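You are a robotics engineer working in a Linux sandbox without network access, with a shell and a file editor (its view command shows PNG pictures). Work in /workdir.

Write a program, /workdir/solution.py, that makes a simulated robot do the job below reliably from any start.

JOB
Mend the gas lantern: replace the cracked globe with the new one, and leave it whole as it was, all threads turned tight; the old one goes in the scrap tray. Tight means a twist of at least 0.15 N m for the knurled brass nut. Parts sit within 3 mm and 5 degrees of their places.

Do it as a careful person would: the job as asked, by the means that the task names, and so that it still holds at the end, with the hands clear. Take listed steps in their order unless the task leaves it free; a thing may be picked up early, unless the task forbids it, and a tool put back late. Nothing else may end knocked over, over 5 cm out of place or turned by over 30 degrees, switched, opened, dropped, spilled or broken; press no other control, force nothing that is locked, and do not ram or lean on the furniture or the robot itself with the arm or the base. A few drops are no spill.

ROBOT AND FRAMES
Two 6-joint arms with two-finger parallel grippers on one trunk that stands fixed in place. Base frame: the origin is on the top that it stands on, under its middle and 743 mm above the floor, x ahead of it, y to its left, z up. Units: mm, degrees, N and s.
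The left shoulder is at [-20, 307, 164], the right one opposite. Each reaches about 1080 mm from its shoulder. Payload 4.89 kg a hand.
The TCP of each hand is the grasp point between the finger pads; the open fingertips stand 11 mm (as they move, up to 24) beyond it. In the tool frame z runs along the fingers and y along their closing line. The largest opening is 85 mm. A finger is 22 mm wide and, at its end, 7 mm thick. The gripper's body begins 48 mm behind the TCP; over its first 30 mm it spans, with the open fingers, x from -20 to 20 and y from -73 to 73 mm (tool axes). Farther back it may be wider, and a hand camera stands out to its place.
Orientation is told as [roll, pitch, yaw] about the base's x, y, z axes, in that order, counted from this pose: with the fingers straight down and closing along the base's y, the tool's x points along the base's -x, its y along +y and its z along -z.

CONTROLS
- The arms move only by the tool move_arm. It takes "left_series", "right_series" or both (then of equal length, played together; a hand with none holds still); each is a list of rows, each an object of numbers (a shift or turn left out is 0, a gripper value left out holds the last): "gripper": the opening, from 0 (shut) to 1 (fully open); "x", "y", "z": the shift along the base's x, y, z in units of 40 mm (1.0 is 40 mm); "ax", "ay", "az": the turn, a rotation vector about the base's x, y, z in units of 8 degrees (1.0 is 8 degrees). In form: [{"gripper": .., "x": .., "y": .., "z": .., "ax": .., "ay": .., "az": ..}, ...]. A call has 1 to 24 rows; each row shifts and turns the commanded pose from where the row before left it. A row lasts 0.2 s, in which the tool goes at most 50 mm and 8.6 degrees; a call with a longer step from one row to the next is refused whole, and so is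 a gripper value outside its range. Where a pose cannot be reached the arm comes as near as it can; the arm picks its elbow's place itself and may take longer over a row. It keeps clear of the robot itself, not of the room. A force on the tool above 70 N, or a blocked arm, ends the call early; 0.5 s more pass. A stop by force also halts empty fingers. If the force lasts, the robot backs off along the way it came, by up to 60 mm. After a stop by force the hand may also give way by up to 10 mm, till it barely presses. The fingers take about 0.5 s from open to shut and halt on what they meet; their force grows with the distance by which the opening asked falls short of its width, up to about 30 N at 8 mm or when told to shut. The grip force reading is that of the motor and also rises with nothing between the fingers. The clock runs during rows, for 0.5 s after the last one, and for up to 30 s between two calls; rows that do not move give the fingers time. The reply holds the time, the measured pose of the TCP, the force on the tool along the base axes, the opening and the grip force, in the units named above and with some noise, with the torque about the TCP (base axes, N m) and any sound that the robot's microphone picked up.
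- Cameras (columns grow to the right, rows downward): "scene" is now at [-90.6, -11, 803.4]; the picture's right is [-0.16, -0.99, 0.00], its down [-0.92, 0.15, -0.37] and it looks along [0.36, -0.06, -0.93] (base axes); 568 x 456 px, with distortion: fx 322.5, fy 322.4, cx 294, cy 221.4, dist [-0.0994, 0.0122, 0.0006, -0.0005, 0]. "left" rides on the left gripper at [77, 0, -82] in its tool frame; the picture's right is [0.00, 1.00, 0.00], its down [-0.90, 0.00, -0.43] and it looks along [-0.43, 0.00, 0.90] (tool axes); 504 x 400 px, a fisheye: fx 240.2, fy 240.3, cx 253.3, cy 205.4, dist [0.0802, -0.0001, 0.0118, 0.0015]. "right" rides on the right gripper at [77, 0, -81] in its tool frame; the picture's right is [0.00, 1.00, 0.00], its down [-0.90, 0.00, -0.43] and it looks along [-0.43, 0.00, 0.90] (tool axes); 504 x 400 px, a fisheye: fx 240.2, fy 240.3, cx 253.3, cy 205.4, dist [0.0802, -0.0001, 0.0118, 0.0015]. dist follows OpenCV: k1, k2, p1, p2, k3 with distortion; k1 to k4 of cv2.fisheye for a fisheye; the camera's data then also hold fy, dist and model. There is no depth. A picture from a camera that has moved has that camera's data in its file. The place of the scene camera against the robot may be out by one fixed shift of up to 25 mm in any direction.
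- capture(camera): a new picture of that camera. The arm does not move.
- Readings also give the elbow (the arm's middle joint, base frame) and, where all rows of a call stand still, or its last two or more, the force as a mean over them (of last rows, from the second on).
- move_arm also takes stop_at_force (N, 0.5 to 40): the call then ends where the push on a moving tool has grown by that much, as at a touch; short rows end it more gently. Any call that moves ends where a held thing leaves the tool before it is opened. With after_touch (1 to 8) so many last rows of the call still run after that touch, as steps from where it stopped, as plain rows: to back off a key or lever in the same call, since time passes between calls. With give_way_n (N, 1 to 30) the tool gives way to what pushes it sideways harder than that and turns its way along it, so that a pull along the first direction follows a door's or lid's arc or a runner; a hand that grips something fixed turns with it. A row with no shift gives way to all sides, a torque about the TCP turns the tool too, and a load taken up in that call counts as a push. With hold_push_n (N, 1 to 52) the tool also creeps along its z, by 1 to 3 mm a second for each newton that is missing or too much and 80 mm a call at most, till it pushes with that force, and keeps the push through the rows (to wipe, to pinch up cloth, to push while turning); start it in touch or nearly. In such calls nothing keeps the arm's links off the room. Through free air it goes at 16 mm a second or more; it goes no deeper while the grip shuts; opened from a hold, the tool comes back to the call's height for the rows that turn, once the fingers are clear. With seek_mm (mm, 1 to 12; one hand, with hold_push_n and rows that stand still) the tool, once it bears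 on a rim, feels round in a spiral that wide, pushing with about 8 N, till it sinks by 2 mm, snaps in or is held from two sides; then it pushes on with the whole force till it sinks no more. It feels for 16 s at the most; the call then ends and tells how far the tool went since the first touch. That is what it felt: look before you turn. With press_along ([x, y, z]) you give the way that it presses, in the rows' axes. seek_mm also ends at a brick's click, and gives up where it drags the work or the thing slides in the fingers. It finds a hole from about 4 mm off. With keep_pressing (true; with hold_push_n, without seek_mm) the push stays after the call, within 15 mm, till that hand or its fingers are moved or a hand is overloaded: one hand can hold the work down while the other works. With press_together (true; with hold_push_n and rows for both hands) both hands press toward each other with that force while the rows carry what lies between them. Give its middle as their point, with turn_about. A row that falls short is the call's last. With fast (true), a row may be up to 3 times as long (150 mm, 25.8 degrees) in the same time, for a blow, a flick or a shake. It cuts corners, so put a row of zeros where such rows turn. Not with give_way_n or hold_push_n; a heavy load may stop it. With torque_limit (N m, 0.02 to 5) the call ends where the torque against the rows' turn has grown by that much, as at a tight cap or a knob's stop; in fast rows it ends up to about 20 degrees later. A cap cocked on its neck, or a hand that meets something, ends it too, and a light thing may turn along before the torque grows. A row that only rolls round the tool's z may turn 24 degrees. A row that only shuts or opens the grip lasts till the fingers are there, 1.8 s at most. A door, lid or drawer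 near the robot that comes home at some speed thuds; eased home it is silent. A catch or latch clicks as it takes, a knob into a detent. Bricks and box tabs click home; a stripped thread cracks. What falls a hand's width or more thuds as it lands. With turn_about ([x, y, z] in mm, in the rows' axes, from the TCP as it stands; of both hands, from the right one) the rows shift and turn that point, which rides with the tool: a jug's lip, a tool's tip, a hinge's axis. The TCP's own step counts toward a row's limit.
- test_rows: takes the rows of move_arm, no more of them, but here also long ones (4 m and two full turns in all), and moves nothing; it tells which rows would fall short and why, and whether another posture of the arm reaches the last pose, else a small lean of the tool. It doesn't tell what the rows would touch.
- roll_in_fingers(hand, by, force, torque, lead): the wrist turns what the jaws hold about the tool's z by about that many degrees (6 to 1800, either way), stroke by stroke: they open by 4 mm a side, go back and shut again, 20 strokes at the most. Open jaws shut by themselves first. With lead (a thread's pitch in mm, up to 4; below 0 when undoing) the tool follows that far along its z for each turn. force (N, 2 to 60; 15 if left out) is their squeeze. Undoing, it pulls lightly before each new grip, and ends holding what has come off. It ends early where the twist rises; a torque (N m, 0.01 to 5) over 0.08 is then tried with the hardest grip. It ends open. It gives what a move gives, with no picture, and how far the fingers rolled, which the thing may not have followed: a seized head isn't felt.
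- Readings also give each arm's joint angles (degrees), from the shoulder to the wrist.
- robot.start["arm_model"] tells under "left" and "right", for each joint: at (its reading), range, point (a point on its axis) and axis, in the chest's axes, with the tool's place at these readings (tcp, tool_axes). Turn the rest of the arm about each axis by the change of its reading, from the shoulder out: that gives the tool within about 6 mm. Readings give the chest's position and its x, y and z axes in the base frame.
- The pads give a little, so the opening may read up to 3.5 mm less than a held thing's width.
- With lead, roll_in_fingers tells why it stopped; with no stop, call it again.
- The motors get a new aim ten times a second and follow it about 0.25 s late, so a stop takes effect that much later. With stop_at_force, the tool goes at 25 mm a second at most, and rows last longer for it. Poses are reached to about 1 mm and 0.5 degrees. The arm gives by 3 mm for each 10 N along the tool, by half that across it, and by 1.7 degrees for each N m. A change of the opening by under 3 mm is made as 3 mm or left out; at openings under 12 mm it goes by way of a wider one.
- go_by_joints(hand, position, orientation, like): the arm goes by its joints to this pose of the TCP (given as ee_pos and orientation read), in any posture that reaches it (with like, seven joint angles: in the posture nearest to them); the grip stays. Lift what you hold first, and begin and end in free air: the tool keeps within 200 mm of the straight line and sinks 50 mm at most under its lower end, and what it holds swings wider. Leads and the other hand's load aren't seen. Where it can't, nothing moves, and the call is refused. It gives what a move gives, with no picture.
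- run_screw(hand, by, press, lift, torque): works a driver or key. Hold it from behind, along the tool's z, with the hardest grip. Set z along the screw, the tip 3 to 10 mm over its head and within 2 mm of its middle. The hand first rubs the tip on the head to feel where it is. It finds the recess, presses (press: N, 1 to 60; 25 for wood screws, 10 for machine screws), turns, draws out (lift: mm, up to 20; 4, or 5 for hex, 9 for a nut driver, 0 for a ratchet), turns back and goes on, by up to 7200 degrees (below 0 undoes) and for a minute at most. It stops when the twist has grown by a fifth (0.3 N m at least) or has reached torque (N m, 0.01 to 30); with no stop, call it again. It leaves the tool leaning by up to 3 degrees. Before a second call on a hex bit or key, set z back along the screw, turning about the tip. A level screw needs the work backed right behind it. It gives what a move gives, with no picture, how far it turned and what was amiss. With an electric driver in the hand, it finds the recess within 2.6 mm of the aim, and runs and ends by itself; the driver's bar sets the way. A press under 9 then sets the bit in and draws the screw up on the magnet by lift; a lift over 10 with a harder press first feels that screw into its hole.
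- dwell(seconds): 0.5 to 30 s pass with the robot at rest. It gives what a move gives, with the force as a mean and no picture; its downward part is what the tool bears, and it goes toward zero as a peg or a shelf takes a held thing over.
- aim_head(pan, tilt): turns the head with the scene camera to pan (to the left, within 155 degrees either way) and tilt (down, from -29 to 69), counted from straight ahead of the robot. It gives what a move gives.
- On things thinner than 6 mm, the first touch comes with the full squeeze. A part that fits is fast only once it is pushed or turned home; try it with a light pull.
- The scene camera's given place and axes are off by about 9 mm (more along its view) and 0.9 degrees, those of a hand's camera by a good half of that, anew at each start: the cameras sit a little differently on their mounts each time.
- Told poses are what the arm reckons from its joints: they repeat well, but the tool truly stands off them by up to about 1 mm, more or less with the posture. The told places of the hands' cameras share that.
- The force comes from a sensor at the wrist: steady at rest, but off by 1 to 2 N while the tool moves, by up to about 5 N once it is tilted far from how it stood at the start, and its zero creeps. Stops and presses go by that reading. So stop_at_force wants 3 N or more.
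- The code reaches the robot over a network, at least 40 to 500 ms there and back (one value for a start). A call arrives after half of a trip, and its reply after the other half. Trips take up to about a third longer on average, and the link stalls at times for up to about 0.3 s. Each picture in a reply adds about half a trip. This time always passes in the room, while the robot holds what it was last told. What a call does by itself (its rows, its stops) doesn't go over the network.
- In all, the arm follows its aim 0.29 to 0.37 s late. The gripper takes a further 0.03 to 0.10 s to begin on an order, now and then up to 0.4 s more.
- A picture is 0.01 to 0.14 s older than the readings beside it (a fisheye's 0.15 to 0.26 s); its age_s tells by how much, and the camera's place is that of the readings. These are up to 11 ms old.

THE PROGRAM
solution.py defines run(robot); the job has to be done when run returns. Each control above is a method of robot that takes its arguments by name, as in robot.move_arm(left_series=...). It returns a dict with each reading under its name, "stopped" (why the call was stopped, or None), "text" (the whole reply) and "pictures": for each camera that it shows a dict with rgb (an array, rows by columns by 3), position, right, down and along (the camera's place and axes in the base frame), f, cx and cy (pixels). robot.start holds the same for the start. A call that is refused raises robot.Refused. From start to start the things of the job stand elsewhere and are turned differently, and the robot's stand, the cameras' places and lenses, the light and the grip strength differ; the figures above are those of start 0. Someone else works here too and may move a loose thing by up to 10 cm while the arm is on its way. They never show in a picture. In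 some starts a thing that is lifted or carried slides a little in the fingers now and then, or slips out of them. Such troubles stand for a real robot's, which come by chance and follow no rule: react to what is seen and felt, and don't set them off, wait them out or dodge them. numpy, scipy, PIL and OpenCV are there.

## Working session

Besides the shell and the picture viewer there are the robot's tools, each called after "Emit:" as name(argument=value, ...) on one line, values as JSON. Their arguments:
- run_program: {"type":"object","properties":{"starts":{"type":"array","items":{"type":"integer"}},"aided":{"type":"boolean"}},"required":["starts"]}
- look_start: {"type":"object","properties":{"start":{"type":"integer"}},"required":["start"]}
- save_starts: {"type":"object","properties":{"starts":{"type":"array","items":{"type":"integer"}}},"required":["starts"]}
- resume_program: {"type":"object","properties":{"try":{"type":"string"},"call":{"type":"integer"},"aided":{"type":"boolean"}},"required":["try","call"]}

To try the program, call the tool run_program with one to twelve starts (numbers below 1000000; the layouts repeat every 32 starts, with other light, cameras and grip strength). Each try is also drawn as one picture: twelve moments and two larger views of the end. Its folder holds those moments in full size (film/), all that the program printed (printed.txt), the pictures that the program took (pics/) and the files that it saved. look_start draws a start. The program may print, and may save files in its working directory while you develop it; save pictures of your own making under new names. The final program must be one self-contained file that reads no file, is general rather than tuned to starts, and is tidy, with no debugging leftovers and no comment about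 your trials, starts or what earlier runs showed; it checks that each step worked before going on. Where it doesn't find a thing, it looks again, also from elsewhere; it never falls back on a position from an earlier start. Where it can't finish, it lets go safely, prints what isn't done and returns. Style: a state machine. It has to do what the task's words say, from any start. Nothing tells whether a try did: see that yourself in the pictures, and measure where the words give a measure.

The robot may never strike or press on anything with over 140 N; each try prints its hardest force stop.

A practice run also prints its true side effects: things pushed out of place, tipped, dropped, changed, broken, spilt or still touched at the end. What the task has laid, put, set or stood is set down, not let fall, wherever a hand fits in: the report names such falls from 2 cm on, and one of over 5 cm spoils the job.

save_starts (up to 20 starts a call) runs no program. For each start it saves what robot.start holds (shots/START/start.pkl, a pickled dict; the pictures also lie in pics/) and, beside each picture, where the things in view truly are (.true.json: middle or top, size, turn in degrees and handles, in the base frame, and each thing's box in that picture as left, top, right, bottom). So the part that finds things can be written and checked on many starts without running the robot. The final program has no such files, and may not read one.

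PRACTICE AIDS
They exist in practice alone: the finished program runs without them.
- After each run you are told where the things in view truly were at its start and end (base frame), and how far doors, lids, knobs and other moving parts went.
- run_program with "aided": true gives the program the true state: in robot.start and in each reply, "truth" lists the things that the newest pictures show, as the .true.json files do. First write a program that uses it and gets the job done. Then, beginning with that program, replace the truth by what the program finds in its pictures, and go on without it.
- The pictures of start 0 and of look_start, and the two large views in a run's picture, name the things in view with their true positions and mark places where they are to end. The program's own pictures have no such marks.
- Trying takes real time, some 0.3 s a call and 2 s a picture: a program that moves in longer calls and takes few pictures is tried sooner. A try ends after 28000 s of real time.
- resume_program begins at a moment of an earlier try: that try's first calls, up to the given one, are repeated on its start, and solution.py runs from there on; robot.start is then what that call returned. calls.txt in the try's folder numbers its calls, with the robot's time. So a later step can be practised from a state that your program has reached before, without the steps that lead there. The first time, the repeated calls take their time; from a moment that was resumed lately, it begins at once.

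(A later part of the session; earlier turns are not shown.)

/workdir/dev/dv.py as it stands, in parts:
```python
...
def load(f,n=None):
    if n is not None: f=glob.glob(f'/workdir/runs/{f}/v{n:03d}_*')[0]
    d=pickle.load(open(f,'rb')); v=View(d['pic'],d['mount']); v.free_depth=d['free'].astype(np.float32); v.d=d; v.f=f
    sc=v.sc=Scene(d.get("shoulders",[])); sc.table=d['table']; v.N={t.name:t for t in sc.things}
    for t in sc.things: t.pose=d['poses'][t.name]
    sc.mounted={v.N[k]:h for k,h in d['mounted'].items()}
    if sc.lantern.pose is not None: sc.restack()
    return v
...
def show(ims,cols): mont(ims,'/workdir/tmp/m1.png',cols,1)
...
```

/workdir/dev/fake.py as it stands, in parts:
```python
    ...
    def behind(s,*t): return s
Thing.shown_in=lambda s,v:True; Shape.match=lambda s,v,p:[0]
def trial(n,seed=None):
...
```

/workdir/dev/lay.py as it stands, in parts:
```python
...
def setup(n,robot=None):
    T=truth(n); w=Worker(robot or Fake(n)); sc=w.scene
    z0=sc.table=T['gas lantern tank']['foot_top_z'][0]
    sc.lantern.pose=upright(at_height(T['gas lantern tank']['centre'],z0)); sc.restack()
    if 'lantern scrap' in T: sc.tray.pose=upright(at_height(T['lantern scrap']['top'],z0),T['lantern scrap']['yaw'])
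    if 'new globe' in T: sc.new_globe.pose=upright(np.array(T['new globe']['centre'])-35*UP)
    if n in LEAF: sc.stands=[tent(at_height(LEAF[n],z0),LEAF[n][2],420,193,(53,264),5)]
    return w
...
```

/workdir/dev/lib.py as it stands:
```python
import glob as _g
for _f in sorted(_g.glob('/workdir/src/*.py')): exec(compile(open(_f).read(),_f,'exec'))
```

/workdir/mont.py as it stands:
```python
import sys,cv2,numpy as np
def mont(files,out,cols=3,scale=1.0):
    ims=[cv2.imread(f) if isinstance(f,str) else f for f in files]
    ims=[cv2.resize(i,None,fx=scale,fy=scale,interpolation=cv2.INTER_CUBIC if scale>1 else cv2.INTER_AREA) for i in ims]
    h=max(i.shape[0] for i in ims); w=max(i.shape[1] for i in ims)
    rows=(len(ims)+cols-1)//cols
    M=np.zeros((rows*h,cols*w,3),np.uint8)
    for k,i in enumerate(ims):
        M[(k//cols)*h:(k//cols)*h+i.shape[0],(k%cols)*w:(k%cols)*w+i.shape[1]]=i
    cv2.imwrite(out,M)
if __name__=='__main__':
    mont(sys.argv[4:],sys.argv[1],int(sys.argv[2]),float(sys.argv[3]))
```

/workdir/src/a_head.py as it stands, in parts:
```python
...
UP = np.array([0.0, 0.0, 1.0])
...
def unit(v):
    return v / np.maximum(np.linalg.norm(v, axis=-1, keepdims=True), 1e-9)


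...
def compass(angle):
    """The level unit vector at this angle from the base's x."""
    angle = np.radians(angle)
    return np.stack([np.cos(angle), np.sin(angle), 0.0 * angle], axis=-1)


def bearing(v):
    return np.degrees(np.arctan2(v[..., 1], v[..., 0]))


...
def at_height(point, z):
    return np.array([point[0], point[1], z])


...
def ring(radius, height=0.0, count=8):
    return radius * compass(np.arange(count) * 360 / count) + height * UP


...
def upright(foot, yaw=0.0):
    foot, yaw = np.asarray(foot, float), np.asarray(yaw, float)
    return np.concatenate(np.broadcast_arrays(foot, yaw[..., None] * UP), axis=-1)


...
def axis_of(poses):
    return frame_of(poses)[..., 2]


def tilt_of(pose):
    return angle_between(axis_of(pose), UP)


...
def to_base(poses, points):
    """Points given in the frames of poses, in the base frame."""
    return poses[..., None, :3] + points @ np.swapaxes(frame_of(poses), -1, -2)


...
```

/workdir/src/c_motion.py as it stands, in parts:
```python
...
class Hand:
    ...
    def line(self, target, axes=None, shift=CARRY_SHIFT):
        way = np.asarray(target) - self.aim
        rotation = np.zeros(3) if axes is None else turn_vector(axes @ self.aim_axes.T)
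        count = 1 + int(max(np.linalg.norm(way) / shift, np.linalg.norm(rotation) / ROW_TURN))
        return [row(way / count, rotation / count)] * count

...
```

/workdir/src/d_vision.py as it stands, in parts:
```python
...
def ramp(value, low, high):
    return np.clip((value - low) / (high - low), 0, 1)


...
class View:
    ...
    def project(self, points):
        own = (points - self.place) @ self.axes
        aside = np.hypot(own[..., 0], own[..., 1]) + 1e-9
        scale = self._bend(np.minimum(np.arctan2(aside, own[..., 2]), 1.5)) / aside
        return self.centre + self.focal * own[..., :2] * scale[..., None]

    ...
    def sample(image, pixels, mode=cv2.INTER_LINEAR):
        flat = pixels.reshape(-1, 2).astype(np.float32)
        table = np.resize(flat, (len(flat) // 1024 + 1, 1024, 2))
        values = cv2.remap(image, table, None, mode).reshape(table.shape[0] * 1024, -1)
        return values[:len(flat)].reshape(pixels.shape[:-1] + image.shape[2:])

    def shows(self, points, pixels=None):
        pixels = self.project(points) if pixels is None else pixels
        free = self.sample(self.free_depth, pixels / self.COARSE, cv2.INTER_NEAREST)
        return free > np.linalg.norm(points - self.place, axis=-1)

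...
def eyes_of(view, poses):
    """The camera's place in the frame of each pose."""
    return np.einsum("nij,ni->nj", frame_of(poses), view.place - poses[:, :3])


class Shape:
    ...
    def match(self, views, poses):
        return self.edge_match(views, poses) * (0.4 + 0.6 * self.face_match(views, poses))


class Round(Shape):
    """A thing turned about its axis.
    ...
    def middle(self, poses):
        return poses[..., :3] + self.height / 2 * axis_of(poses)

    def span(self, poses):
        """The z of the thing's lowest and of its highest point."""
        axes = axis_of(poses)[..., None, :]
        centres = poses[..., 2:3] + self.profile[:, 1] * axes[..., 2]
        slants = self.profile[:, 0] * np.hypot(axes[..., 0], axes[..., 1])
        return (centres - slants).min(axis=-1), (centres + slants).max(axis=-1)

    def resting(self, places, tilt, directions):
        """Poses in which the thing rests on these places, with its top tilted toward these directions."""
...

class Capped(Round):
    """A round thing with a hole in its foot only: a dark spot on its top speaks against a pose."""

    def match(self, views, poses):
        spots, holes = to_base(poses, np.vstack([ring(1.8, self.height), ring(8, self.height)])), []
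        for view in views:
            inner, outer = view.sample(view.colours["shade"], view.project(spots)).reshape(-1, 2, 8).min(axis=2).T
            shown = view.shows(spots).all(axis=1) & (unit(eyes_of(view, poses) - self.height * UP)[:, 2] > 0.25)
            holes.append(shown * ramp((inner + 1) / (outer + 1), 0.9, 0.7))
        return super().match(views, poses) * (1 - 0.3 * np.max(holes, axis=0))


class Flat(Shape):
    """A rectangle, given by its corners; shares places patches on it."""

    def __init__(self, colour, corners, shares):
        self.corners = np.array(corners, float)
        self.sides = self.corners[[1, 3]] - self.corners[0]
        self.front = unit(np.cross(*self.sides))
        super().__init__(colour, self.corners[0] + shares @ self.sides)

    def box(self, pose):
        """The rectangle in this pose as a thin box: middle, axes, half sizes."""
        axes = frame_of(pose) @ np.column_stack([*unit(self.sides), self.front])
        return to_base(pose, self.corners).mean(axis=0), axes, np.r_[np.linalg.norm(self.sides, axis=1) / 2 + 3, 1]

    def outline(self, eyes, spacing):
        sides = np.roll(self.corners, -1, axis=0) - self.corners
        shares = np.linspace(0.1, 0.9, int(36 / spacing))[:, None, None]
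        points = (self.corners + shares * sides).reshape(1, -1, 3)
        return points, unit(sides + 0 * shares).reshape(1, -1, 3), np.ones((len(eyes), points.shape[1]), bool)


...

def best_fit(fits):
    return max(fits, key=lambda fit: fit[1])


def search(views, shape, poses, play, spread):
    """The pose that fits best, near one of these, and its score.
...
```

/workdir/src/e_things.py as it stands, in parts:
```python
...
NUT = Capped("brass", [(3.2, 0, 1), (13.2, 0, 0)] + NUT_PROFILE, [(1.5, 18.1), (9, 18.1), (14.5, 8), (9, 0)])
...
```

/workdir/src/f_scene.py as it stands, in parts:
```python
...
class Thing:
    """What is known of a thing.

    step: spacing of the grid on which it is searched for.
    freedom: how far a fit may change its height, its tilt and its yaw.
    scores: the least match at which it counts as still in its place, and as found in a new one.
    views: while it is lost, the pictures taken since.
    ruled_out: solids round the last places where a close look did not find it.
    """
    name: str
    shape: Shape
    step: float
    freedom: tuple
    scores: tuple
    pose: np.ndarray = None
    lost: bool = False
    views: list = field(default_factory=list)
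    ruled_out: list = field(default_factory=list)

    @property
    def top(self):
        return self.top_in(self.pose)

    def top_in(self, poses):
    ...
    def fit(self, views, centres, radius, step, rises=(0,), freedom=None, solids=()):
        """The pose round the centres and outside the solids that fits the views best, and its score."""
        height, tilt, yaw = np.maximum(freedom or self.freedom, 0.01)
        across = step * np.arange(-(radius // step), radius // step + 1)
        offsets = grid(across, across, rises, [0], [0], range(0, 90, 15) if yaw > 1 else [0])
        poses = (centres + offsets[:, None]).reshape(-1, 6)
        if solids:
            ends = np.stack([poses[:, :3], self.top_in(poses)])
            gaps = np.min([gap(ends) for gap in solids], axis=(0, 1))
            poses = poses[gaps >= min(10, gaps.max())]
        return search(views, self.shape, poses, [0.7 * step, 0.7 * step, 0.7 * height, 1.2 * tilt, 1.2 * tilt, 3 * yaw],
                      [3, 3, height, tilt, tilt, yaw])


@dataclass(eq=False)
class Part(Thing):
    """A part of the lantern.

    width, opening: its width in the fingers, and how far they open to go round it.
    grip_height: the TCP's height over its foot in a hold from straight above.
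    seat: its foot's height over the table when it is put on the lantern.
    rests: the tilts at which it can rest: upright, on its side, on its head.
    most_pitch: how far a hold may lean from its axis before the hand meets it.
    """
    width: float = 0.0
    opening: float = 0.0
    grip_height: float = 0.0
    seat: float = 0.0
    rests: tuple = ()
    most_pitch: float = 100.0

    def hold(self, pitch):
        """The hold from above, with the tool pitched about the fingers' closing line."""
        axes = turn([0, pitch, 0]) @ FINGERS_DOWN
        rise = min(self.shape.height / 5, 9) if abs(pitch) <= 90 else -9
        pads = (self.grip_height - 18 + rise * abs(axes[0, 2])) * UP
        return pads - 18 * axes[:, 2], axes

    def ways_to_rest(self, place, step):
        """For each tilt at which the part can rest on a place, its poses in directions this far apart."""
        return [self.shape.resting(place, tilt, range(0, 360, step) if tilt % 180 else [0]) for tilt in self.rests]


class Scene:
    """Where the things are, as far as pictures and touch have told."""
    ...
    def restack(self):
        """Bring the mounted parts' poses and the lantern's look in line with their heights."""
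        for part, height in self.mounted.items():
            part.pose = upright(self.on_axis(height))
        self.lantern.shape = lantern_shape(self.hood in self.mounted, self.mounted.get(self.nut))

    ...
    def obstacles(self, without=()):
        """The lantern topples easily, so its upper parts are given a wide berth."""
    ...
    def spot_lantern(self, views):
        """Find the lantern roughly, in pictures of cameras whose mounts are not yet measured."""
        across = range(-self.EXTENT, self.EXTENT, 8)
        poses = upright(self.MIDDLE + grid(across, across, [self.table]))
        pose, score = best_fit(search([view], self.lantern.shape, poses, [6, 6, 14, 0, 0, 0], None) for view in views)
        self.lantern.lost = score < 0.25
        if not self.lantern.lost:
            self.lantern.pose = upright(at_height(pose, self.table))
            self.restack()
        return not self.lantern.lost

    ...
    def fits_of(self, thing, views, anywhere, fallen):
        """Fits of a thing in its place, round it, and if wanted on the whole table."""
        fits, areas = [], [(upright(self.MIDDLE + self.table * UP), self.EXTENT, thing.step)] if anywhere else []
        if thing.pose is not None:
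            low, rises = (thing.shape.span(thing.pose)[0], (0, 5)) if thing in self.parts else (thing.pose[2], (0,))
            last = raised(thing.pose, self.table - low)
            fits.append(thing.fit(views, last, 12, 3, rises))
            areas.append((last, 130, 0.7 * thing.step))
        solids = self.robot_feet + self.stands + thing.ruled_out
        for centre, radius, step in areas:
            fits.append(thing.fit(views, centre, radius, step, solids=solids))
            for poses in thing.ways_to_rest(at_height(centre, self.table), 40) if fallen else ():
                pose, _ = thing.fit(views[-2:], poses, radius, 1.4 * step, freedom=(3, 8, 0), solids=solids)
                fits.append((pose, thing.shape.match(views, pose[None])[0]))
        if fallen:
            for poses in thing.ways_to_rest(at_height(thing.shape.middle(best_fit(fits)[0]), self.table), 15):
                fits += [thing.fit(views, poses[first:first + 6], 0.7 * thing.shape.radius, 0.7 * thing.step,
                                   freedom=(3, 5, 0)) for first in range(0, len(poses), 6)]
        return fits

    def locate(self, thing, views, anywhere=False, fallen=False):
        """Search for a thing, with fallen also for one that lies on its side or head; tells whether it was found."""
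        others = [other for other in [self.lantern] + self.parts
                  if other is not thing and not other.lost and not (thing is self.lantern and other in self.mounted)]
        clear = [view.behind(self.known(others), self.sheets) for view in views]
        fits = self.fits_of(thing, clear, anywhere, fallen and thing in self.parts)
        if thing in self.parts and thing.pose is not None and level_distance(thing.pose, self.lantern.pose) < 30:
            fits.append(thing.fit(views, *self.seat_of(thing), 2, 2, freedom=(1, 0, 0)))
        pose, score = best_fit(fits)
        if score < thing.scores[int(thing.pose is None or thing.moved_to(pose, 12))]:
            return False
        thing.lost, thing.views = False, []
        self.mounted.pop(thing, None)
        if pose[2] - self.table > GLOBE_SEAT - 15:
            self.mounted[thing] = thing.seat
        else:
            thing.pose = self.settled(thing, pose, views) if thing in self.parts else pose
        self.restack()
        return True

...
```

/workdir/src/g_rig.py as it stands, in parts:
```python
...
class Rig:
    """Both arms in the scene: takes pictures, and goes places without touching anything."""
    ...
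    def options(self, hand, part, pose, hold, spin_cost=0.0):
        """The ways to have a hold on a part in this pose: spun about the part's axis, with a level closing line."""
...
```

```bash
cd /workdir/dev; sed -i 's/Shape.match=lambda s,v,p:\[0\]/Shape.match=Capped.match=lambda s,v,p:[0]/' fake.py; (timeout 550 python fake.py - 0 1 2 3 4 5 6 7 8 9 10 11 12 13 14 15 > ../tmp/fa.txt 2>&1 & timeout 550 python fake.py - 16 17 18 19 20 21 22 23 24 25 26 27 28 29 30 31 > ../tmp/fb.txt 2>&1; wait); cut -c1-200 ../tmp/fa.txt ../tmp/fb.txt | tail -50
```

```text
0 None 502s cpu11 yaw0 L L L L R R R R R nut:l0 <16> hoo:l15 R cra:l0 R <11> new:l0 hoo:l15 R <15> nut:l0 L
1 None 499s cpu10 yaw0 L L L L R R R R nut:l0 R <14> hoo:l0 R R cra:l0 new:l0 hoo:l0 <14> nut:l0 L
2 None 496s cpu8 yaw0 L L L L R R R R nut:l0 hoo:l0 cra:l0 R new:l0 hoo:l0 nut:l0 L
3 None 530s cpu12 yaw0 L L L L R R R R nut:l0 R L hoo:r0 cra:r0 new:r0 hoo:r0 R nut:l0 L
4 None 499s cpu9 yaw0 L L L L R R R R nut:l0 hoo:l0 cra:l0 new:l0 R hoo:l0 nut:l0 L
5 None 526s cpu11 yaw0 L L L L R R R R R nut:l0 hoo:l0 R L cra:r0 R new:l0 hoo:l0 nut:l0 L
6 None 500s cpu9 yaw0 L L L L R R R R nut:l0 hoo:l0 cra:l0 R new:l0 hoo:l0 nut:l0 L
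7 None 491s cpu8 yaw0 L L L L R R R R nut:l0 hoo:l0 cra:l0 <14> new:l0 hoo:l0 nut:l0 L
8 None 540s cpu14 yaw0 L L L L R R R R R nut:l0 hoo:r0 L cra:r0 R new:l0 L hoo:r0 nut:l0 R L L R
9 None 501s cpu9 yaw0 L L L L R R R R nut:l0 R hoo:l0 cra:l0 new:l15 hoo:l0 nut:l0 L
10 None 525s cpu11 yaw0 L L L L R R R R L nut:r0 R hoo:l0 L cra:r0 new:r0 hoo:l0 R nut:r0 L L R
11 None 549s cpu20 yaw0 L L L L R R R R R nut:l0 L hoo:r0 cra:l0 R x x x x x x L new:r0 L hoo:r0 R nut:l0 L R
12 None 495s cpu10 yaw0 L L L L R R R R nut:l0 hoo:l0 R R cra:l0 new:l0 hoo:l0 nut:l0 L
13 None 503s cpu8 yaw0 L L L L R R R R nut:r0 hoo:r0 L cra:r0 L new:r30 hoo:r0 nut:r0 L x
14 None 525s cpu11 yaw29 L L L L R R R R R nut:l0 hoo:l0 cra:l0 new:l0 hoo:r0 L nut:l0 R L
15 None 492s cpu9 yaw0 L L L L R R R R nut:l0 hoo:l0 R cra:l0 new:l0 hoo:l0 nut:l0 L
16 None 525s cpu11 yaw0 L L L L R R R R nut:l0 L hoo:r0 L cra:r0 new:r0 hoo:r0 nut:l0 R L L R
17 None 490s cpu8 yaw0 L L L L R R R R nut:l0 hoo:l0 cra:l0 new:l0 hoo:l0 nut:l0 L
18 None 498s cpu8 yaw0 L L L L R R R R nut:l0 hoo:l0 R cra:l0 new:l0 hoo:l0 nut:l0 L
19 None 518s cpu10 yaw0 L L L L R R R R nut:l0 <6> hoo:l0 R cra:l0 new:l0 hoo:l0 L nut:r0 L R L
20 None 525s cpu9 yaw0 L L L L R R R R R nut:l0 hoo:l0 cra:l0 new:l0 hoo:l0 nut:l0 L
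21 None 529s cpu11 yaw0 L L L L R R R R nut:l0 L hoo:r0 cra:r0 L R new:l0 hoo:r1 L nut:l0 R L
22 None 531s cpu10 yaw0 L L L L R R R R R nut:l0 L hoo:r0 cra:r0 R new:l0 hoo:r0 L R nut:l0 L
23 None 536s cpu11 yaw0 L L L L R R R R R nut:l0 L hoo:r0 cra:r0 R new:l0 hoo:r0 L R nut:l0 L
24 None 533s cpu11 yaw0 L L L L R R R R nut:r0 R hoo:l0 R L cra:r0 new:r0 R hoo:l0 L nut:r0 x
25 None 502s cpu9 yaw0 L L L L R R R R R nut:l0 R <15> hoo:l15 R cra:l0 new:l0 hoo:l15 <14> nut:l0 L
26 None 537s cpu11 yaw0 L L L L R R R R L nut:r0 hoo:l0 L cra:r0 R new:l0 hoo:l0 nut:r0 L R
27 None 503s cpu10 yaw0 L L L L R R R R R nut:l0 R hoo:l0 cra:l0 new:l0 R hoo:l0 nut:l0 L
28 None 498s cpu10 yaw0 L L L L R R R R nut:l0 hoo:l0 R cra:l0 new:l0 R hoo:l0 nut:l0 L
29 None 529s cpu11 yaw0 L L L L R R R R nut:l0 L hoo:r0 cra:r0 R new:l0 hoo:r0 L R nut:l0 L
30 None 494s cpu10 yaw0 L L L L R R R R nut:l0 hoo:l0 R cra:l0 new:l0 R <19> hoo:l0 nut:l0 L
31 None 497s cpu9 yaw0 L L L L R R R R L nut:r0 hoo:r0 cra:r0 L new:r0 hoo:r0 nut:r0 R
```

```bash
cd /workdir/dev; cat > t50.py <<'E'
from lay import *
import lib
Scene.bareness=staticmethod(lambda p,v:1)
rng=np.random.default_rng(1)
W=[setup(n) for n in (2,3,13,25,17,21)]
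for w in W:
    for h in w.rig.hands: h.calibrated=True
for name,tilt,ds in (('nut',0,(73,80,90,105,120)),('nut',90,(73,80,90,105,120,140)),('nut',180,(73,90,120)),('hood',0,(106,120,140)),('hood',126,(100,120,150)),('new_globe',0,(88,100,120)),('new_globe',90,(92,110,130,150))):
    out=[]
    for d in ds:
        res={0:0,16:0}
        for k in range(12):
            w=W[k%len(W)]; sc=w.scene; part=getattr(sc,name)
            sc.mounted={sc.old_globe:98,sc.hood:160} if name=='nut' else {sc.old_globe:98} if name=='hood' else {}
            for p in (sc.nut,sc.hood,sc.old_globe): p.pose=None
            sc.restack(); keep=sc.new_globe.pose
            while True:
                c=sc.lantern.pose[:3]+d*compass(rng.uniform(0,360))
                if min(o(c) for o in sc.obstacles([part,sc.lantern,*sc.mounted])+sc.robot_feet)>part.shape.radius+40: break
            pose=part.shape.resting(c,tilt,rng.uniform(0,360))
            for b in res:
                Scene.BERTH=b
                res[b]+=any(w.rig.options(h,part,pose,part.hold(p)) for h in w.rig.hands for p in Rig.PITCHES if abs(abs(p)-tilt)<61)
        out.append('%d: %d/%d'%(d,res[0],res[16]))
    print(name,tilt,*out,sep=' | ',flush=True)
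E
timeout 570 python t50.py
```

```text
nut | 0 | 73: 11/11 | 80: 12/12 | 90: 12/12 | 105: 12/12 | 120: 12/12
nut | 90 | 73: 5/5 | 80: 3/3 | 90: 8/6 | 105: 12/12 | 120: 12/12 | 140: 12/12
nut | 180 | 73: 12/12 | 90: 12/12 | 120: 12/12
hood | 0 | 106: 12/12 | 120: 12/12 | 140: 12/12
hood | 126 | 100: 9/9 | 120: 12/12 | 150: 12/12
new_globe | 0 | 88: 12/12 | 100: 12/12 | 120: 12/12
new_globe | 90 | 92: 9/9 | 110: 10/10 | 130: 12/12 | 150: 12/12
```

```bash
cd /workdir/dev; cat > t51.py <<'E'
from dv import *
out=[]
for f in sorted(glob.glob('/workdir/runs/0[234]*_start*/v*.pkl')):
    d=pickle.load(open(f,'rb')); t=d['truth'].get('knurled brass nut')
    if t and (t.get('tilt') or 0)>45 and d.get('held')!='nut':
        c=np.array(t['centre']); dist=np.linalg.norm(np.array(d['pic']['position'])-c)
        if dist<420: out.append((f.split('/')[-2],int(f.split('/')[-1][1:].split('_')[0]),t['tilt'],t['yaw'],c.astype(int).tolist(),int(dist)))
pickle.dump(out,open('../tmp/nutviews.pkl','wb'))
import itertools
for k,g in itertools.groupby(out,key=lambda o:(o[0],o[2],o[3],o[4])): print(*k,[(o[1],o[5]) for o in g])
E
timeout 570 python t51.py; ls ../runs/039_start249 ../runs/040_start249 | head -30; cat ../runs/038_start249/printed.txt | head
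```

```text
020_start97 89 -23.0 [140, -197, 13] [(159, 386), (164, 411), (168, 341), (172, 341), (176, 410), (182, 190), (189, 190), (199, 316), (203, 315), (225, 307), (229, 275), (233, 275), (237, 308), (254, 190), (258, 145), (262, 143), (266, 189), (275, 370), (280, 189), (287, 173), (291, 130), (295, 130), (299, 174), (303, 375), (308, 304), (314, 374), (319, 167), (323, 130), (330, 365), (335, 166), (344, 161), (368, 399), (372, 364), (381, 166), (385, 128)]
020_start97 89 -168.0 [71, -116, 13] [(424, 344), (432, 416), (436, 386), (445, 156), (449, 124), (456, 183), (463, 172)]
020_start99 88 32.0 [64, -237, 9] [(280, 368), (285, 174), (289, 118)]
021_start130 87 -54.0 [63, 116, 13] [(346, 365), (350, 185), (354, 186), (358, 186), (383, 366), (390, 226), (395, 128)]
021_start131 87 37.0 [60, -161, 9] [(416, 364), (420, 186), (424, 185), (428, 184), (433, 227), (438, 129)]
021_start136 89 109.0 [20, 162, 8] [(415, 364), (419, 173), (423, 194), (427, 189), (432, 204), (437, 135)]
021_start141 88 -110.0 [219, 104, 10] [(356, 364), (360, 183), (364, 183), (368, 183), (373, 193), (378, 135)]
021_start141 88 -111.0 [222, 103, 10] [(391, 364), (395, 203), (399, 171), (403, 189), (408, 192), (412, 143)]
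021_start141 166 -163.0 [220, 80, 8] [(470, 184), (475, 187), (479, 186), (483, 182), (488, 182), (492, 129)]
021_start141 87 97.0 [207, 83, 10] [(511, 180), (516, 176), (520, 184), (524, 180), (530, 184), (534, 184), (538, 197), (544, 185), (548, 187), (552, 197), (557, 218), (562, 133)]
021_start146 87 -38.0 [16, 141, 8] [(347, 364), (351, 173), (355, 195), (359, 181), (364, 218), (369, 131)]
022_start163 180 21.0 [186, -242, 10] [(492, 383), (498, 177), (502, 202), (506, 176), (511, 180), (515, 122)]
022_start163 180 -10.0 [99, -161, 4] [(570, 171), (578, 188), (582, 188), (588, 189), (595, 179), (599, 128)]
022_start163 180 64.0 [140, -200, 4] [(654, 174), (661, 189), (665, 201), (669, 185), (676, 184), (680, 131)]
022_start163 87 -115.0 [138, -203, 9] [(699, 186), (706, 185), (710, 180), (714, 172), (719, 190), (724, 129)]
022_start163 87 23.0 [143, -179, 9] [(822, 368), (826, 187), (830, 176), (834, 184), (842, 222), (847, 128)]
025_start164 89 30.0 [62, 122, 9] [(528, 194), (535, 246), (541, 208), (545, 177), (552, 213), (557, 124)]
025_start164 89 32.0 [62, 120, 9] [(576, 211), (584, 207), (590, 248), (594, 213), (599, 214), (604, 125)]
025_start164 88 32.0 [60, 120, 9] [(623, 212), (630, 207), (636, 249), (642, 177), (649, 214), (654, 125)]
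025_start164 88 31.0 [60, 120, 9] [(673, 213), (682, 208), (688, 230), (692, 168), (699, 192), (704, 131), (711, 237), (717, 224), (723, 184), (730, 218), (735, 125)]
025_start167 88 35.0 [352, 129, 9] [(134, 413), (139, 411), (143, 341), (147, 341), (151, 411), (155, 353), (162, 353), (172, 324), (176, 322), (184, 220), (191, 223), (195, 383), (201, 376), (238, 378), (242, 380), (282, 306), (286, 248), (290, 404), (295, 353), (299, 330), (303, 330), (307, 353), (311, 411), (318, 411), (322, 207), (326, 200), (330, 198), (335, 213), (340, 122), (347, 206), (351, 199), (355, 198), (360, 215), (365, 129)]
025_start167 88 -18.0 [180, -39, 9] [(384, 216), (389, 185), (393, 209), (397, 214), (417, 415), (421, 359), (425, 386), (430, 191), (435, 131)]
025_start172 180 -56.0 [41, 134, 2] [(135, 384), (140, 388), (144, 313), (148, 312), (152, 389), (169, 399), (174, 260), (178, 260), (182, 399), (186, 224), (193, 226), (201, 348), (226, 416), (234, 415), (238, 414), (242, 305), (269, 396), (276, 395), (280, 209), (284, 248), (288, 230), (293, 158), (297, 127)]
025_start172 89 -121.0 [121, -136, 6] [(316, 223), (321, 205), (325, 204), (329, 216), (349, 403), (353, 359), (357, 419), (362, 192), (367, 130)]
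034_start209 180 0.0 [-11, -97, 3] [(139, 382), (148, 371), (152, 370), (160, 384), (167, 384), (177, 349), (181, 346), (204, 280), (213, 385), (217, 358), (221, 358), (225, 384), (242, 363), (248, 404), (252, 244), (257, 274), (261, 243), (265, 243), (269, 274), (275, 385), (283, 385), (287, 200), (291, 189), (295, 221), (312, 370), (316, 388), (327, 158), (331, 126)]
034_start209 87 -120.0 [62, -197, 8] [(350, 222), (357, 206), (363, 201), (367, 183), (374, 190), (379, 127)]
034_start209 180 -114.0 [170, -211, 3] [(481, 369), (487, 190), (493, 187), (497, 213), (504, 184), (508, 132)]
034_start209 88 -134.0 [118, 139, 7] [(528, 193), (536, 207), (542, 215), (546, 203), (553, 223), (558, 128)]
../runs/039_start249:
calls.txt
film
film.png
pics
printed.txt
solution.py

../runs/040_start249:
calls.txt
film
film.png
pics
printed.txt
solution.py
Setback in trying to put the nut back: the left hand did not end its move (stopped in row 5 (left hand): the held thing left the tool; the commanded pose is now the measured one).
Setback in trying to put the nut back: the nut found nothing to stand on.
Setback in trying to put the nut back: the nut found nothing to stand on.
Setback in trying to put the nut back: the left hand did not end its move (stopped in row 5 (left hand): the held thing left the tool; the commanded pose is now the measured one).
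Setback in trying to put the nut back: the right hand did not end its move (stopped in row 3 (right hand): the held thing left the tool; the commanded pose is now the measured one).
Setback in trying to put the nut back: the nut has moved.
Setback in trying to put the nut back: the nut found nothing to stand on.
Setback in trying to put the nut back: the nut found nothing to stand on.
Setback in trying to put the nut back: there is no free way for the hand.
Setback in trying to put the nut back: the nut found nothing to stand on.
```

```bash
cd /workdir/dev; cat > t52.py <<'E'
from dv import *
from multiprocessing import Pool
C=[('021_start130',350,354,358),('021_start131',420,424,428),('021_start136',419,423,427),('021_start141',360,364,368),('021_start141',395,399,403),('021_start141',516,520,524),('021_start141',544,548,552),('021_start146',351,355,359),('022_start163',706,710,714),('022_start163',826,830,834),('025_start164',535,541,545),('025_start164',682,688,692),('025_start167',322,326,330),('025_start167',389,393,397),('025_start172',321,325,329),('034_start209',357,363,367),('034_start209',536,542,546),('022_start163',498,502,506),('022_start163',578,582,588),('025_start172',280,284,288),('034_start209',287,291,295),('034_start209',487,493,497)]
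def one(c):
    vs=[load(c[0],n) for n in c[1:]]; v=vs[0]; sc=v.sc; t=v.d['truth']['knurled brass nut']
    sc.nut.pose=upright(at_height(t['centre'],sc.table)+[4,-3,0]); sc.nut.lost=True
    ok=sc.locate(sc.nut,vs,fallen=True)
    return c,ok,sc.nut.pose,t
if __name__=='__main__':
    R=Pool(2).map(one,C); pickle.dump(R,open('../tmp/nutfit.pkl','wb'))
    for c,ok,p,t in R: print(*c[:2],ok,'tilt',round(tilt_of(p)),t['tilt'],'dir',round(bearing(axis_of(p))),'yaw',t['yaw'],NUT.middle(p)-t['centre'])
E
timeout 570 python t52.py
```

```text
021_start130 350 True tilt 90 87 dir 36 yaw -54.0 [ 0.3 -0.2  1.3]
021_start131 420 True tilt 90 87 dir -45 yaw 37.0 [0.6 0.2 0.6]
021_start136 419 True tilt 90 89 dir -162 yaw 109.0 [-0.5 -0.7  0.2]
021_start141 360 True tilt 90 88 dir -21 yaw -110.0 [ 0.7 -0.8  0.3]
021_start141 395 True tilt 180 88 dir 0 yaw -111.0 [ 36.4 -11.4  -5. ]
021_start141 516 True tilt 26 87 dir -131 yaw 97.0 [ 1.5 -0.8 -0. ]
021_start141 544 True tilt 90 87 dir 180 yaw 97.0 [-0.1 -0.5  0.3]
021_start146 351 True tilt 90 87 dir 45 yaw -38.0 [-0.5  0.5  0.9]
022_start163 706 True tilt 90 87 dir 155 yaw -115.0 [ 0.7 -0.5  0.7]
022_start163 826 True tilt 90 87 dir -59 yaw 23.0 [-0.  -0.2  0.7]
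025_start164 535 True tilt 90 89 dir -60 yaw 30.0 [-0.2 -0.3  1.8]
025_start164 682 True tilt 90 88 dir 122 yaw 31.0 [-0.3  1.2  1.8]
025_start167 322 True tilt 90 88 dir 125 yaw 35.0 [0.3 0.5 1. ]
025_start167 389 True tilt 90 88 dir 72 yaw -18.0 [-0.6  0.   1. ]
025_start172 321 True tilt 90 89 dir 150 yaw -121.0 [-0.1 -0.4  1.3]
034_start209 357 True tilt 90 87 dir 150 yaw -120.0 [ 1.  -0.6  0.1]
034_start209 536 True tilt 90 88 dir -46 yaw -134.0 [ 0.2 -1.   1.1]
022_start163 498 True tilt 180 180 dir 0 yaw 21.0 [ 1.4 -0.   0.4]
022_start163 578 True tilt 180 180 dir 0 yaw -10.0 [ 0.5 -0.4  0.5]
025_start172 280 True tilt 180 180 dir 0 yaw -56.0 [-1.2 -0.5  0. ]
034_start209 287 True tilt 180 180 dir 0 yaw 0.0 [ 0.7 -1.4 -0.1]
034_start209 487 True tilt 180 180 dir 0 yaw -114.0 [ 1.3 -0.6 -0.1]
```

```bash
cd /workdir/dev; cat > t53.py <<'E'
from dv import *
R=pickle.load(open('../tmp/nutfit.pkl','rb')); ims=[]
for c,ok,p,t in R[:18]:
    for n in c[1:]:
        v=load(c[0],n); ctr=v.project(np.array(t['centre'],float)).astype(int); S=2; r=32
        im=cv2.resize(v.raw[:,:,::-1].copy(),None,fx=S,fy=S,interpolation=cv2.INTER_CUBIC)
        px=v.project(to_base(p,np.array([[0,0,24.],[0,0,32.]])))*S
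        cv2.line(im,tuple(px[0].astype(int).tolist()),tuple(px[1].astype(int).tolist()),(0,255,0),2)
        ctr=np.clip(ctr,r,[504-r,400-r]); im=im[(ctr[1]-r)*S:(ctr[1]+r)*S,(ctr[0]-r)*S:(ctr[0]+r)*S].copy()
        cv2.putText(im,c[0][9:]+' %d'%n,(2,10),0,0.35,(0,255,255),1); ims.append(im)
show(ims,9)
E
python t53.py
```

```text
(no output)
```

View /workdir/tmp/m1.png

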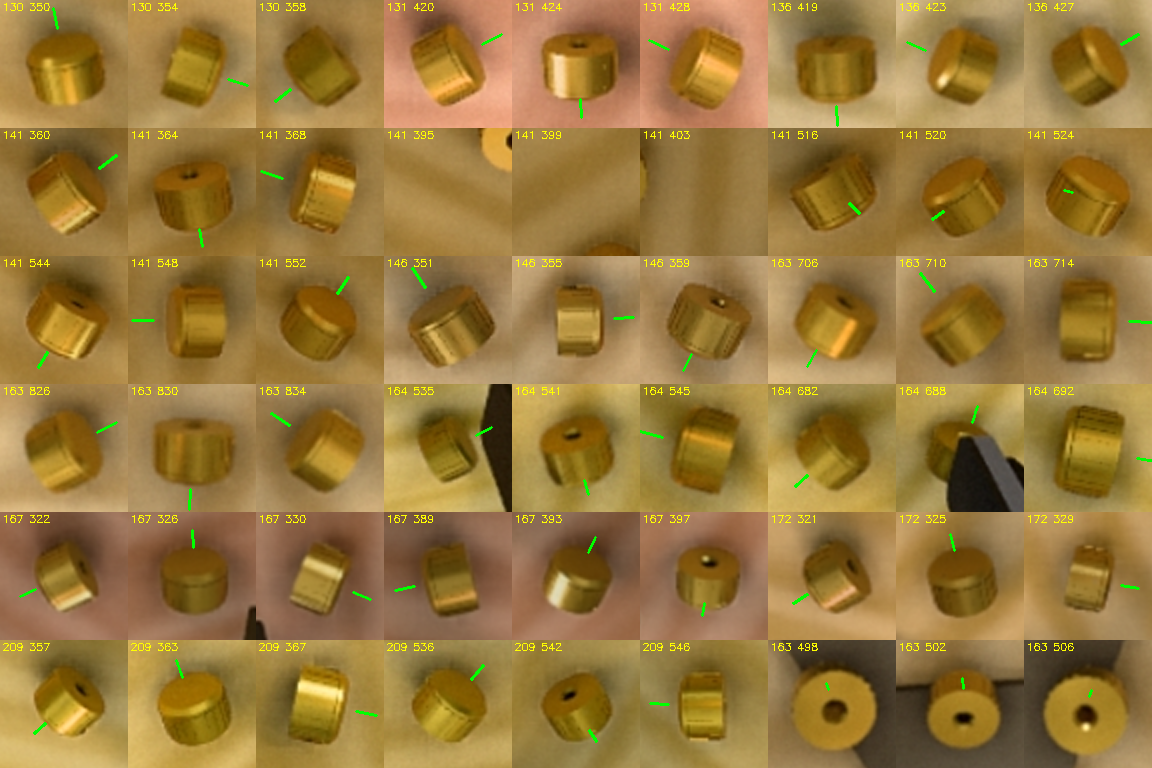

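```bash
cd /workdir/dev; cat > t54.py <<'E'
from dv import *
R=pickle.load(open('../tmp/nutfit.pkl','rb')); H=[];N=[]
rng=np.random.default_rng(0)
for c,ok,p,t in R:
    if c[1] in(395,516): continue
    for n in c[1:]:
        v=load(c[0],n)
        for h,sg in((0,-1),(18.1,1)):
            cs=sg*unit(eyes_of(v,p[None])[0]-h*UP)[2]
            if cs<0.2: continue
            res=[]
            for k in range(12):
                q=p+np.r_[unit(rng.normal(size=3))*2*(k>0),0,0,0]
                S=lambda pts:v.sample(v.colours['shade'],v.project(to_base(q,pts)))
                if not v.shows(to_base(q,ring(8,h))).all(): break
                old=(S(ring(1.8,h)).min()+1)/(S(ring(8,h)).min()+1)
                inner=np.r_[S(ring(1.8,h)),S(ring(4.2,h))].min()
                res.append((old,(inner+1)/(np.median(S(ring(8.5,h)))+1)))
            if len(res)<12: continue
            res=np.array(res); hole=(h==0)^(c[1]==682)
            (H if hole else N).append((cs,*res[0],*(res.max(0) if hole else res.min(0))))
np.set_printoptions(precision=2)
print('hole: cos old new worst_old worst_new'); print(np.array(sorted(H)).T); print(np.array(sorted(N)).T)
E
python t54.py
```

```text
hole: cos old new worst_old worst_new
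[[0.25 0.25 0.27 0.33 0.34 0.34 0.35 0.37 0.39 0.42 0.5  0.56 0.57 0.68 0.77 0.79 0.8  0.81 0.86 0.9  0.9  0.91 0.91 0.91 0.91 0.94 0.94]
 [1.04 0.96 1.   0.9  1.03 0.92 0.92 0.92 0.93 0.89 0.82 0.76 0.81 0.75 0.55 0.43 0.41 0.33 0.42 0.38 0.39 0.36 0.4  0.42 0.4  0.39 0.48]
 [0.82 0.83 0.79 0.78 0.75 0.78 0.74 0.81 0.74 0.71 0.73 0.64 0.69 0.7  0.47 0.42 0.4  0.31 0.41 0.36 0.38 0.34 0.38 0.41 0.36 0.37 0.46]
 [1.12 1.11 1.1  1.01 1.14 1.13 1.04 1.08 1.11 1.11 0.96 0.76 0.88 1.14 0.61 0.56 0.63 0.57 0.53 0.4  0.42 0.47 0.46 0.42 0.4  0.43 0.51]
 [0.92 0.89 0.88 0.83 0.81 0.84 0.83 0.85 0.8  0.77 0.81 0.68 0.75 0.74 0.5  0.46 0.49 0.38 0.46 0.37 0.4  0.38 0.39 0.41 0.36 0.41 0.47]]
[[0.22 0.29 0.33 0.33 0.34 0.36 0.42 0.45 0.48 0.52 0.53 0.53]
 [1.09 1.04 1.05 1.05 1.03 1.03 1.06 1.05 1.04 1.05 1.06 1.01]
 [0.95 0.95 0.95 0.97 0.96 0.93 0.99 0.97 0.97 0.97 0.97 0.95]
 [1.04 1.04 1.02 1.03 1.01 1.02 1.04 1.04 1.02 1.04 1.04 0.98]
 [0.9  0.95 0.93 0.95 0.96 0.92 0.95 0.95 0.96 0.96 0.94 0.93]]
```

```bash
cd /workdir/dev; cat > t55.py <<'E'
from dv import *
import re
from multiprocessing import Pool
cases=[]
for f in sorted(glob.glob('/workdir/runs/0[23]*_start*/calls.log')):
    run=f.split('/')[-2]
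    for l in open(f):
        m=re.match(r'# (\d+) FIT \S+ (nut) r(12|3) v1 (\S+) (\S+) (\S+) (\S+) tilt (\S+) (\d+)$',l.strip())
        if m and float(m[4])>0.2 and abs(float(m[7]))<8 and int(m[9])<10: cases.append((run,int(m[1])))
cases=sorted(set(cases))
def one(c):
    try: v=load(*c)
    except Exception as e: return None
    part=v.sc.nut
    if part.pose is None: return None
    held=v.d.get('held')=='nut'
    q,s=part.fit([v],part.pose,3 if held else 12,3,range(-15,7,3) if held else (0,))
    S=lambda pts:v.sample(v.colours['shade'],v.project(to_base(q,pts))); h=18.1
    if s<0.2 or not v.shows(to_base(q,ring(8.5,h))).all(): return None
    i=np.r_[S(ring(1.8,h)),S(ring(4.2,h))]; o=S(ring(8.5,h))
    return c,held,s,(i.min()+1)/(np.median(o)+1),(i.min()+1)/(np.sort(o)[2]+1)
if __name__=='__main__':
    R=[r for r in Pool(2).map(one,cases) if r]; pickle.dump(R,open('../tmp/nutup.pkl','wb'))
    np.set_printoptions(precision=2)
    for held in(0,1):
        a=np.array([r[3:] for r in R if r[1]==held]); print(held,len(a),np.percentile(a,[0,1,5,25,50],axis=0).T)
    print([(r[0],r[1],round(r[3],2)) for r in sorted(R,key=lambda r:r[3])[:10]])
E
timeout 570 python t55.py
```

```text
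0 180 [[0.87 0.89 0.92 0.96 0.98]
 [0.93 0.95 0.97 0.99 1.  ]]
1 378 [[0.87 0.9  0.93 0.98 1.  ]
 [0.96 0.98 1.   1.01 1.03]]
[(('034_start209', 424), False, np.float32(0.87)), (('022_start160', 394), True, np.float32(0.87)), (('021_start146', 386), True, np.float32(0.88)), (('034_start209', 471), True, np.float32(0.88)), (('022_start163', 765), False, np.float32(0.89)), (('020_start115', 121), True, np.float32(0.89)), (('027_start211', 257), False, np.float32(0.89)), (('027_start211', 261), False, np.float32(0.9)), (('034_start209', 463), False, np.float32(0.9)), (('021_start141', 343), True, np.float32(0.9))]
```

```bash
cd /workdir/dev; sed -i 's/np.median(S(ring(8.5,h)))/np.sort(S(ring(8.5,h)))[2]/' t54.py; python t54.py | cut -c1-90
```

```text
hole: cos old new worst_old worst_new
[[0.25 0.25 0.27 0.33 0.34 0.34 0.35 0.37 0.39 0.42 0.5  0.56 0.57 0.68 0.77 0.79 0.8  0.8
 [1.04 0.96 1.   0.9  1.03 0.92 0.92 0.92 0.93 0.89 0.82 0.76 0.81 0.75 0.55 0.43 0.41 0.3
 [0.88 0.84 0.87 0.8  0.85 0.84 0.79 0.82 0.8  0.78 0.75 0.7  0.72 0.72 0.52 0.43 0.41 0.3
 [1.12 1.11 1.1  1.01 1.14 1.13 1.04 1.08 1.11 1.11 0.96 0.76 0.88 1.14 0.61 0.56 0.63 0.5
 [0.93 0.9  0.97 0.86 0.91 0.9  0.86 0.87 0.86 0.79 0.84 0.71 0.77 0.76 0.55 0.47 0.5  0.3
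[[0.22 0.29 0.33 0.33 0.34 0.36 0.42 0.45 0.48 0.52 0.53 0.53]
 [1.09 1.04 1.05 1.05 1.03 1.03 1.06 1.05 1.04 1.05 1.06 1.01]
 [1.   0.99 0.98 1.   1.   0.97 1.   1.   1.   0.99 0.99 0.97]
 [1.04 1.04 1.02 1.03 1.01 1.02 1.04 1.04 1.02 1.04 1.04 0.98]
 [0.97 0.99 0.95 0.98 0.98 0.95 0.97 0.99 0.98 0.98 0.97 0.95]]
```

```bash
cd /workdir; python - <<'E'
p='src/d_vision.py'; s=open(p).read()
a=s.index('class Capped(Round):'); b=s.index('class Flat(Shape):')
s=s[:a]+'''class Capped(Round):
    """A round thing with a hole in its foot only: a dark spot on top, or none on the foot, speaks against a pose."""

    def match(self, views, poses):
        doubts = []
        for view, (height, side) in itertools.product(views, ((0, -1), (self.height, 1))):
            spots = to_base(poses, np.vstack([ring(radius, height) for radius in (1.8, 4.2, 8.5)]))
            pixels = view.project(spots)
            inner, outer = np.split(view.sample(view.colours["shade"], pixels) + 1, [16], axis=1)
            hole = ramp(inner.min(axis=1) / np.sort(outer)[:, 2], 0.94, 0.84)
            facing = ramp(side * unit(eyes_of(view, poses) - height * UP)[:, 2], 0.18, 0.3)
            doubts.append(view.shows(spots, pixels).all(axis=1) * facing * (hole if side > 0 else 1 - hole))
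        return super().match(views, poses) * (1 - 0.3 * np.max(doubts, axis=0))


'''+s[b:]
open(p,'w').write(s)
E
cd dev; time timeout 570 python t52.py
```

```text
021_start130 350 True tilt 90 87 dir 36 yaw -54.0 [ 0.3 -0.2  1.3]
021_start131 420 True tilt 90 87 dir -45 yaw 37.0 [0.6 0.2 0.6]
021_start136 419 True tilt 0 89 dir 0 yaw 109.0 [ 0.6  1.2 -5.1]
021_start141 360 True tilt 90 88 dir -22 yaw -110.0 [ 0.7 -0.8  0.3]
021_start141 395 True tilt 180 88 dir 0 yaw -111.0 [ 36.4 -11.4  -5. ]
021_start141 516 True tilt 90 87 dir 178 yaw 97.0 [ 0.1 -0.1  0.3]
021_start141 544 True tilt 90 87 dir 180 yaw 97.0 [-0.1 -0.6  0.3]
021_start146 351 True tilt 90 87 dir 44 yaw -38.0 [-0.5  0.5  0.9]
022_start163 706 True tilt 90 87 dir 155 yaw -115.0 [ 0.4 -0.6  0.7]
022_start163 826 True tilt 90 87 dir -59 yaw 23.0 [-0.  -0.2  0.7]
025_start164 535 True tilt 90 89 dir -60 yaw 30.0 [-0.2 -0.3  1.8]
025_start164 682 True tilt 90 88 dir -61 yaw 31.0 [0.1 0.6 1.8]
025_start167 322 True tilt 0 88 dir 0 yaw 35.0 [ 2.4  0.2 -4.2]
025_start167 389 True tilt 90 88 dir 72 yaw -18.0 [-0.6  0.   1. ]
025_start172 321 True tilt 90 89 dir 150 yaw -121.0 [ 0.  -0.7  1.3]
034_start209 357 True tilt 90 87 dir 150 yaw -120.0 [ 1.  -0.6  0.1]
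034_start209 536 True tilt 90 88 dir -46 yaw -134.0 [ 0.2 -1.1  1.1]
022_start163 498 True tilt 180 180 dir 0 yaw 21.0 [ 1.5 -0.   0.5]
022_start163 578 True tilt 180 180 dir 0 yaw -10.0 [ 0.5 -0.4  0.5]
025_start172 280 True tilt 180 180 dir 0 yaw -56.0 [-1.2 -0.5  0. ]
034_start209 287 True tilt 180 180 dir 0 yaw 0.0 [ 0.7 -1.4 -0.1]
034_start209 487 True tilt 180 180 dir 0 yaw -114.0 [ 1.3 -0.6 -0.1]
real	0m59.399s
user	1m45.885s
sys	0m2.818s
```

```bash
cd /workdir/dev; cat > t56.py <<'E'
from t52 import *
old=Scene.fits_of
def f(s,*a):
    r=old(s,*a); print('  '.join('%d/%d:%.2f(%.2f)z%d'%(tilt_of(p),bearing(axis_of(p)),k,Round.match(NUT,a[1],p[None])[0],NUT.span(p)[0]-s.table) for p,k in r)); return r
Scene.fits_of=f
for i in (2,12,5,0,17): print(C[i]); one(C[i])
E
python t56.py
```

```text
('021_start136', 419, 423, 427)
14/-161:0.52(0.52)z1  12/-156:0.52(0.52)z2  16/-167:0.51(0.51)z1  89/-161:0.49(0.52)z0  167/-3:0.31(0.44)z0  15/-162:0.52(0.52)z1  95/18:0.33(0.47)z0  89/123:0.31(0.32)z0  88/-162:0.50(0.53)z0  90/-71:0.26(0.29)z-1  167/-1:0.31(0.44)z0
('025_start167', 322, 326, 330)
9/-178:0.40(0.40)z1  8/-166:0.39(0.39)z1  3/-50:0.35(0.35)z0  88/126:0.37(0.43)z0  179/1:0.20(0.29)z-1  6/-135:0.40(0.40)z2  74/5:0.27(0.27)z-2  89/125:0.39(0.45)z0  78/-108:0.16(0.16)z0  96/-55:0.31(0.45)z0  178/-2:0.22(0.31)z1
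('021_start141', 516, 520, 524)
13/-24:0.38(0.40)z0  15/-20:0.40(0.40)z0  28/-30:0.33(0.37)z-6  98/-1:0.29(0.42)z0  168/0:0.24(0.34)z0  15/-26:0.40(0.41)z0  82/-1:0.29(0.35)z0  87/177:0.46(0.46)z0  87/178:0.47(0.47)z0  81/-4:0.32(0.36)z0  167/-179:0.25(0.35)z0
('021_start130', 350, 354, 358)
12/-43:0.46(0.47)z1  12/-40:0.44(0.46)z1  19/-61:0.28(0.39)z2  86/36:0.53(0.53)z-1  176/-1:0.26(0.26)z0  14/-24:0.39(0.45)z1  86/36:0.54(0.54)z0  89/130:0.25(0.26)z-7  93/-143:0.27(0.38)z0  84/-57:0.26(0.26)z-6  166/2:0.27(0.38)z-1
('022_start163', 498, 502, 506)
0/-172:0.43(0.61)z8  0/42:0.43(0.61)z8  2/-164:0.43(0.61)z7  79/-120:0.28(0.28)z0  173/0:0.61(0.61)z4  0/-44:0.42(0.61)z8  80/2:0.32(0.32)z-1  75/172:0.24(0.24)z0  84/-130:0.31(0.31)z-1  107/-18:0.30(0.44)z1  177/-2:0.59(0.59)z5
```

```bash
cd /workdir; cat dev/ed.py; python - <<'E'
def sub(p,a,b):
    s=open(p).read(); assert s.count(a)==1,(p,a,s.count(a)); open(p,'w').write(s.replace(a,b))
sub('src/d_vision.py','''        for view, (height, side) in itertools.product(views, ((0, -1), (self.height, 1))):
''','''        for view, (height, least_facing) in itertools.product(views, ((0, -0.3), (self.height, 0.18))):
''')
sub('src/d_vision.py','''            facing = ramp(side * unit(eyes_of(view, poses) - height * UP)[:, 2], 0.18, 0.3)
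            doubts.append(view.shows(spots, pixels).all(axis=1) * facing * (hole if side > 0 else 1 - hole))
''','''            facing = ramp(unit(eyes_of(view, poses) - height * UP)[:, 2] / least_facing, 1, 1.4)
            doubts.append(view.shows(spots, pixels).all(axis=1) * facing * (hole if height else 1 - hole))
''')
sub('src/d_vision.py','''def best_fit(fits):
    return max(fits, key=lambda fit: fit[1])


''','')
sub('src/f_scene.py','''    scores: the least match at which it counts as still in its place, and as found in a new one.
''','''    scores: the least match at which it counts as still in its place, and as found in a new one.
    rests: the tilts at which it can rest: upright, on its side, on its head.
''')
sub('src/f_scene.py','''    scores: tuple
''','''    scores: tuple
    rests: tuple = (0,)
''')
sub('src/f_scene.py','''    rests: the tilts at which it can rest: upright, on its side, on its head.
    most_pitch''','''    most_pitch''')
sub('src/f_scene.py','''    rests: tuple = ()
''','')
sub('src/f_scene.py','''                      [3, 3, height, tilt, tilt, yaw])
''','''                      [3, 3, height, tilt, tilt, yaw])

    def likeliest(self, fits):
        """The best of these fits; a tilt at which the thing would not rest counts against one."""
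        return max(fits, key=lambda fit: fit[1] - 0.008 * np.abs(self.rests - tilt_of(fit[0])).min(initial=12))
''')
sub('src/f_scene.py','''        pose, score = best_fit(search([view], self.lantern.shape, poses, [6, 6, 14, 0, 0, 0], None) for view in views)
''','''        pose, score = self.lantern.likeliest(search([view], self.lantern.shape, poses, [6, 6, 14, 0, 0, 0], None)
                                             for view in views)
''')
sub('src/f_scene.py','thing.shape.middle(best_fit(fits)[0])','thing.shape.middle(thing.likeliest(fits)[0])')
sub('src/f_scene.py','pose, score = best_fit(fits)','pose, score = thing.likeliest(fits)')
E
grep -n best_fit src/*.py; cd dev; timeout 570 python t52.py | cut -c1-70
```

```text
def sub(path, old, new):
    path='/workdir/src/'+path+'.py'
    s=open(path).read(); assert s.count(old)==1, (path, old, s.count(old)); open(path,'w').write(s.replace(old,new))
def cut(path, start, end, new=''):
    path='/workdir/src/'+path+'.py'
    s=open(path).read(); i=s.index(start); j=len(s) if end is None else s.index(end,i); open(path,'w').write(s[:i]+new+s[j:]); return s[i:j]
021_start130 350 True tilt 90 87 dir 36 yaw -54.0 [ 0.3 -0.2  1.3]
021_start131 420 True tilt 90 87 dir -45 yaw 37.0 [0.5 0.2 0.6]
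021_start136 419 True tilt 90 89 dir -162 yaw 109.0 [-0.4 -0.6  0.2]
021_start141 360 True tilt 90 88 dir -21 yaw -110.0 [ 0.7 -0.8  0.3]
021_start141 395 True tilt 180 88 dir 0 yaw -111.0 [ 36.4 -11.4  -5. ]
021_start141 516 True tilt 90 87 dir 179 yaw 97.0 [ 0.1 -0.1  0.3]
021_start141 544 True tilt 90 87 dir 180 yaw 97.0 [-0.1 -0.5  0.3]
021_start146 351 True tilt 90 87 dir 44 yaw -38.0 [-0.5  0.5  0.9]
022_start163 706 True tilt 90 87 dir 155 yaw -115.0 [ 0.4 -0.5  0.7]
022_start163 826 True tilt 90 87 dir -59 yaw 23.0 [-0.  -0.2  0.7]
025_start164 535 True tilt 90 89 dir -60 yaw 30.0 [-0.2 -0.3  1.8]
025_start164 682 True tilt 90 88 dir -61 yaw 31.0 [0.1 0.6 1.8]
025_start167 322 True tilt 90 88 dir 125 yaw 35.0 [0.3 0.5 1. ]
025_start167 389 True tilt 90 88 dir 72 yaw -18.0 [-0.7  0.   1. ]
025_start172 321 True tilt 90 89 dir 150 yaw -121.0 [ 0.  -0.7  1.3]
034_start209 357 True tilt 90 87 dir 150 yaw -120.0 [ 1.  -0.6  0.1]
034_start209 536 True tilt 90 88 dir -46 yaw -134.0 [ 0.2 -1.1  1.1]
022_start163 498 True tilt 180 180 dir 0 yaw 21.0 [0.9 0.3 0.5]
022_start163 578 True tilt 180 180 dir 0 yaw -10.0 [ 0.5 -0.5  0.5]
025_start172 280 True tilt 180 180 dir 0 yaw -56.0 [-1.2 -0.5  0. ]
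034_start209 287 True tilt 180 180 dir 0 yaw 0.0 [ 0.7 -1.4 -0.1]
034_start209 487 True tilt 180 180 dir 0 yaw -114.0 [ 1.3 -0.6 -0.1]
```

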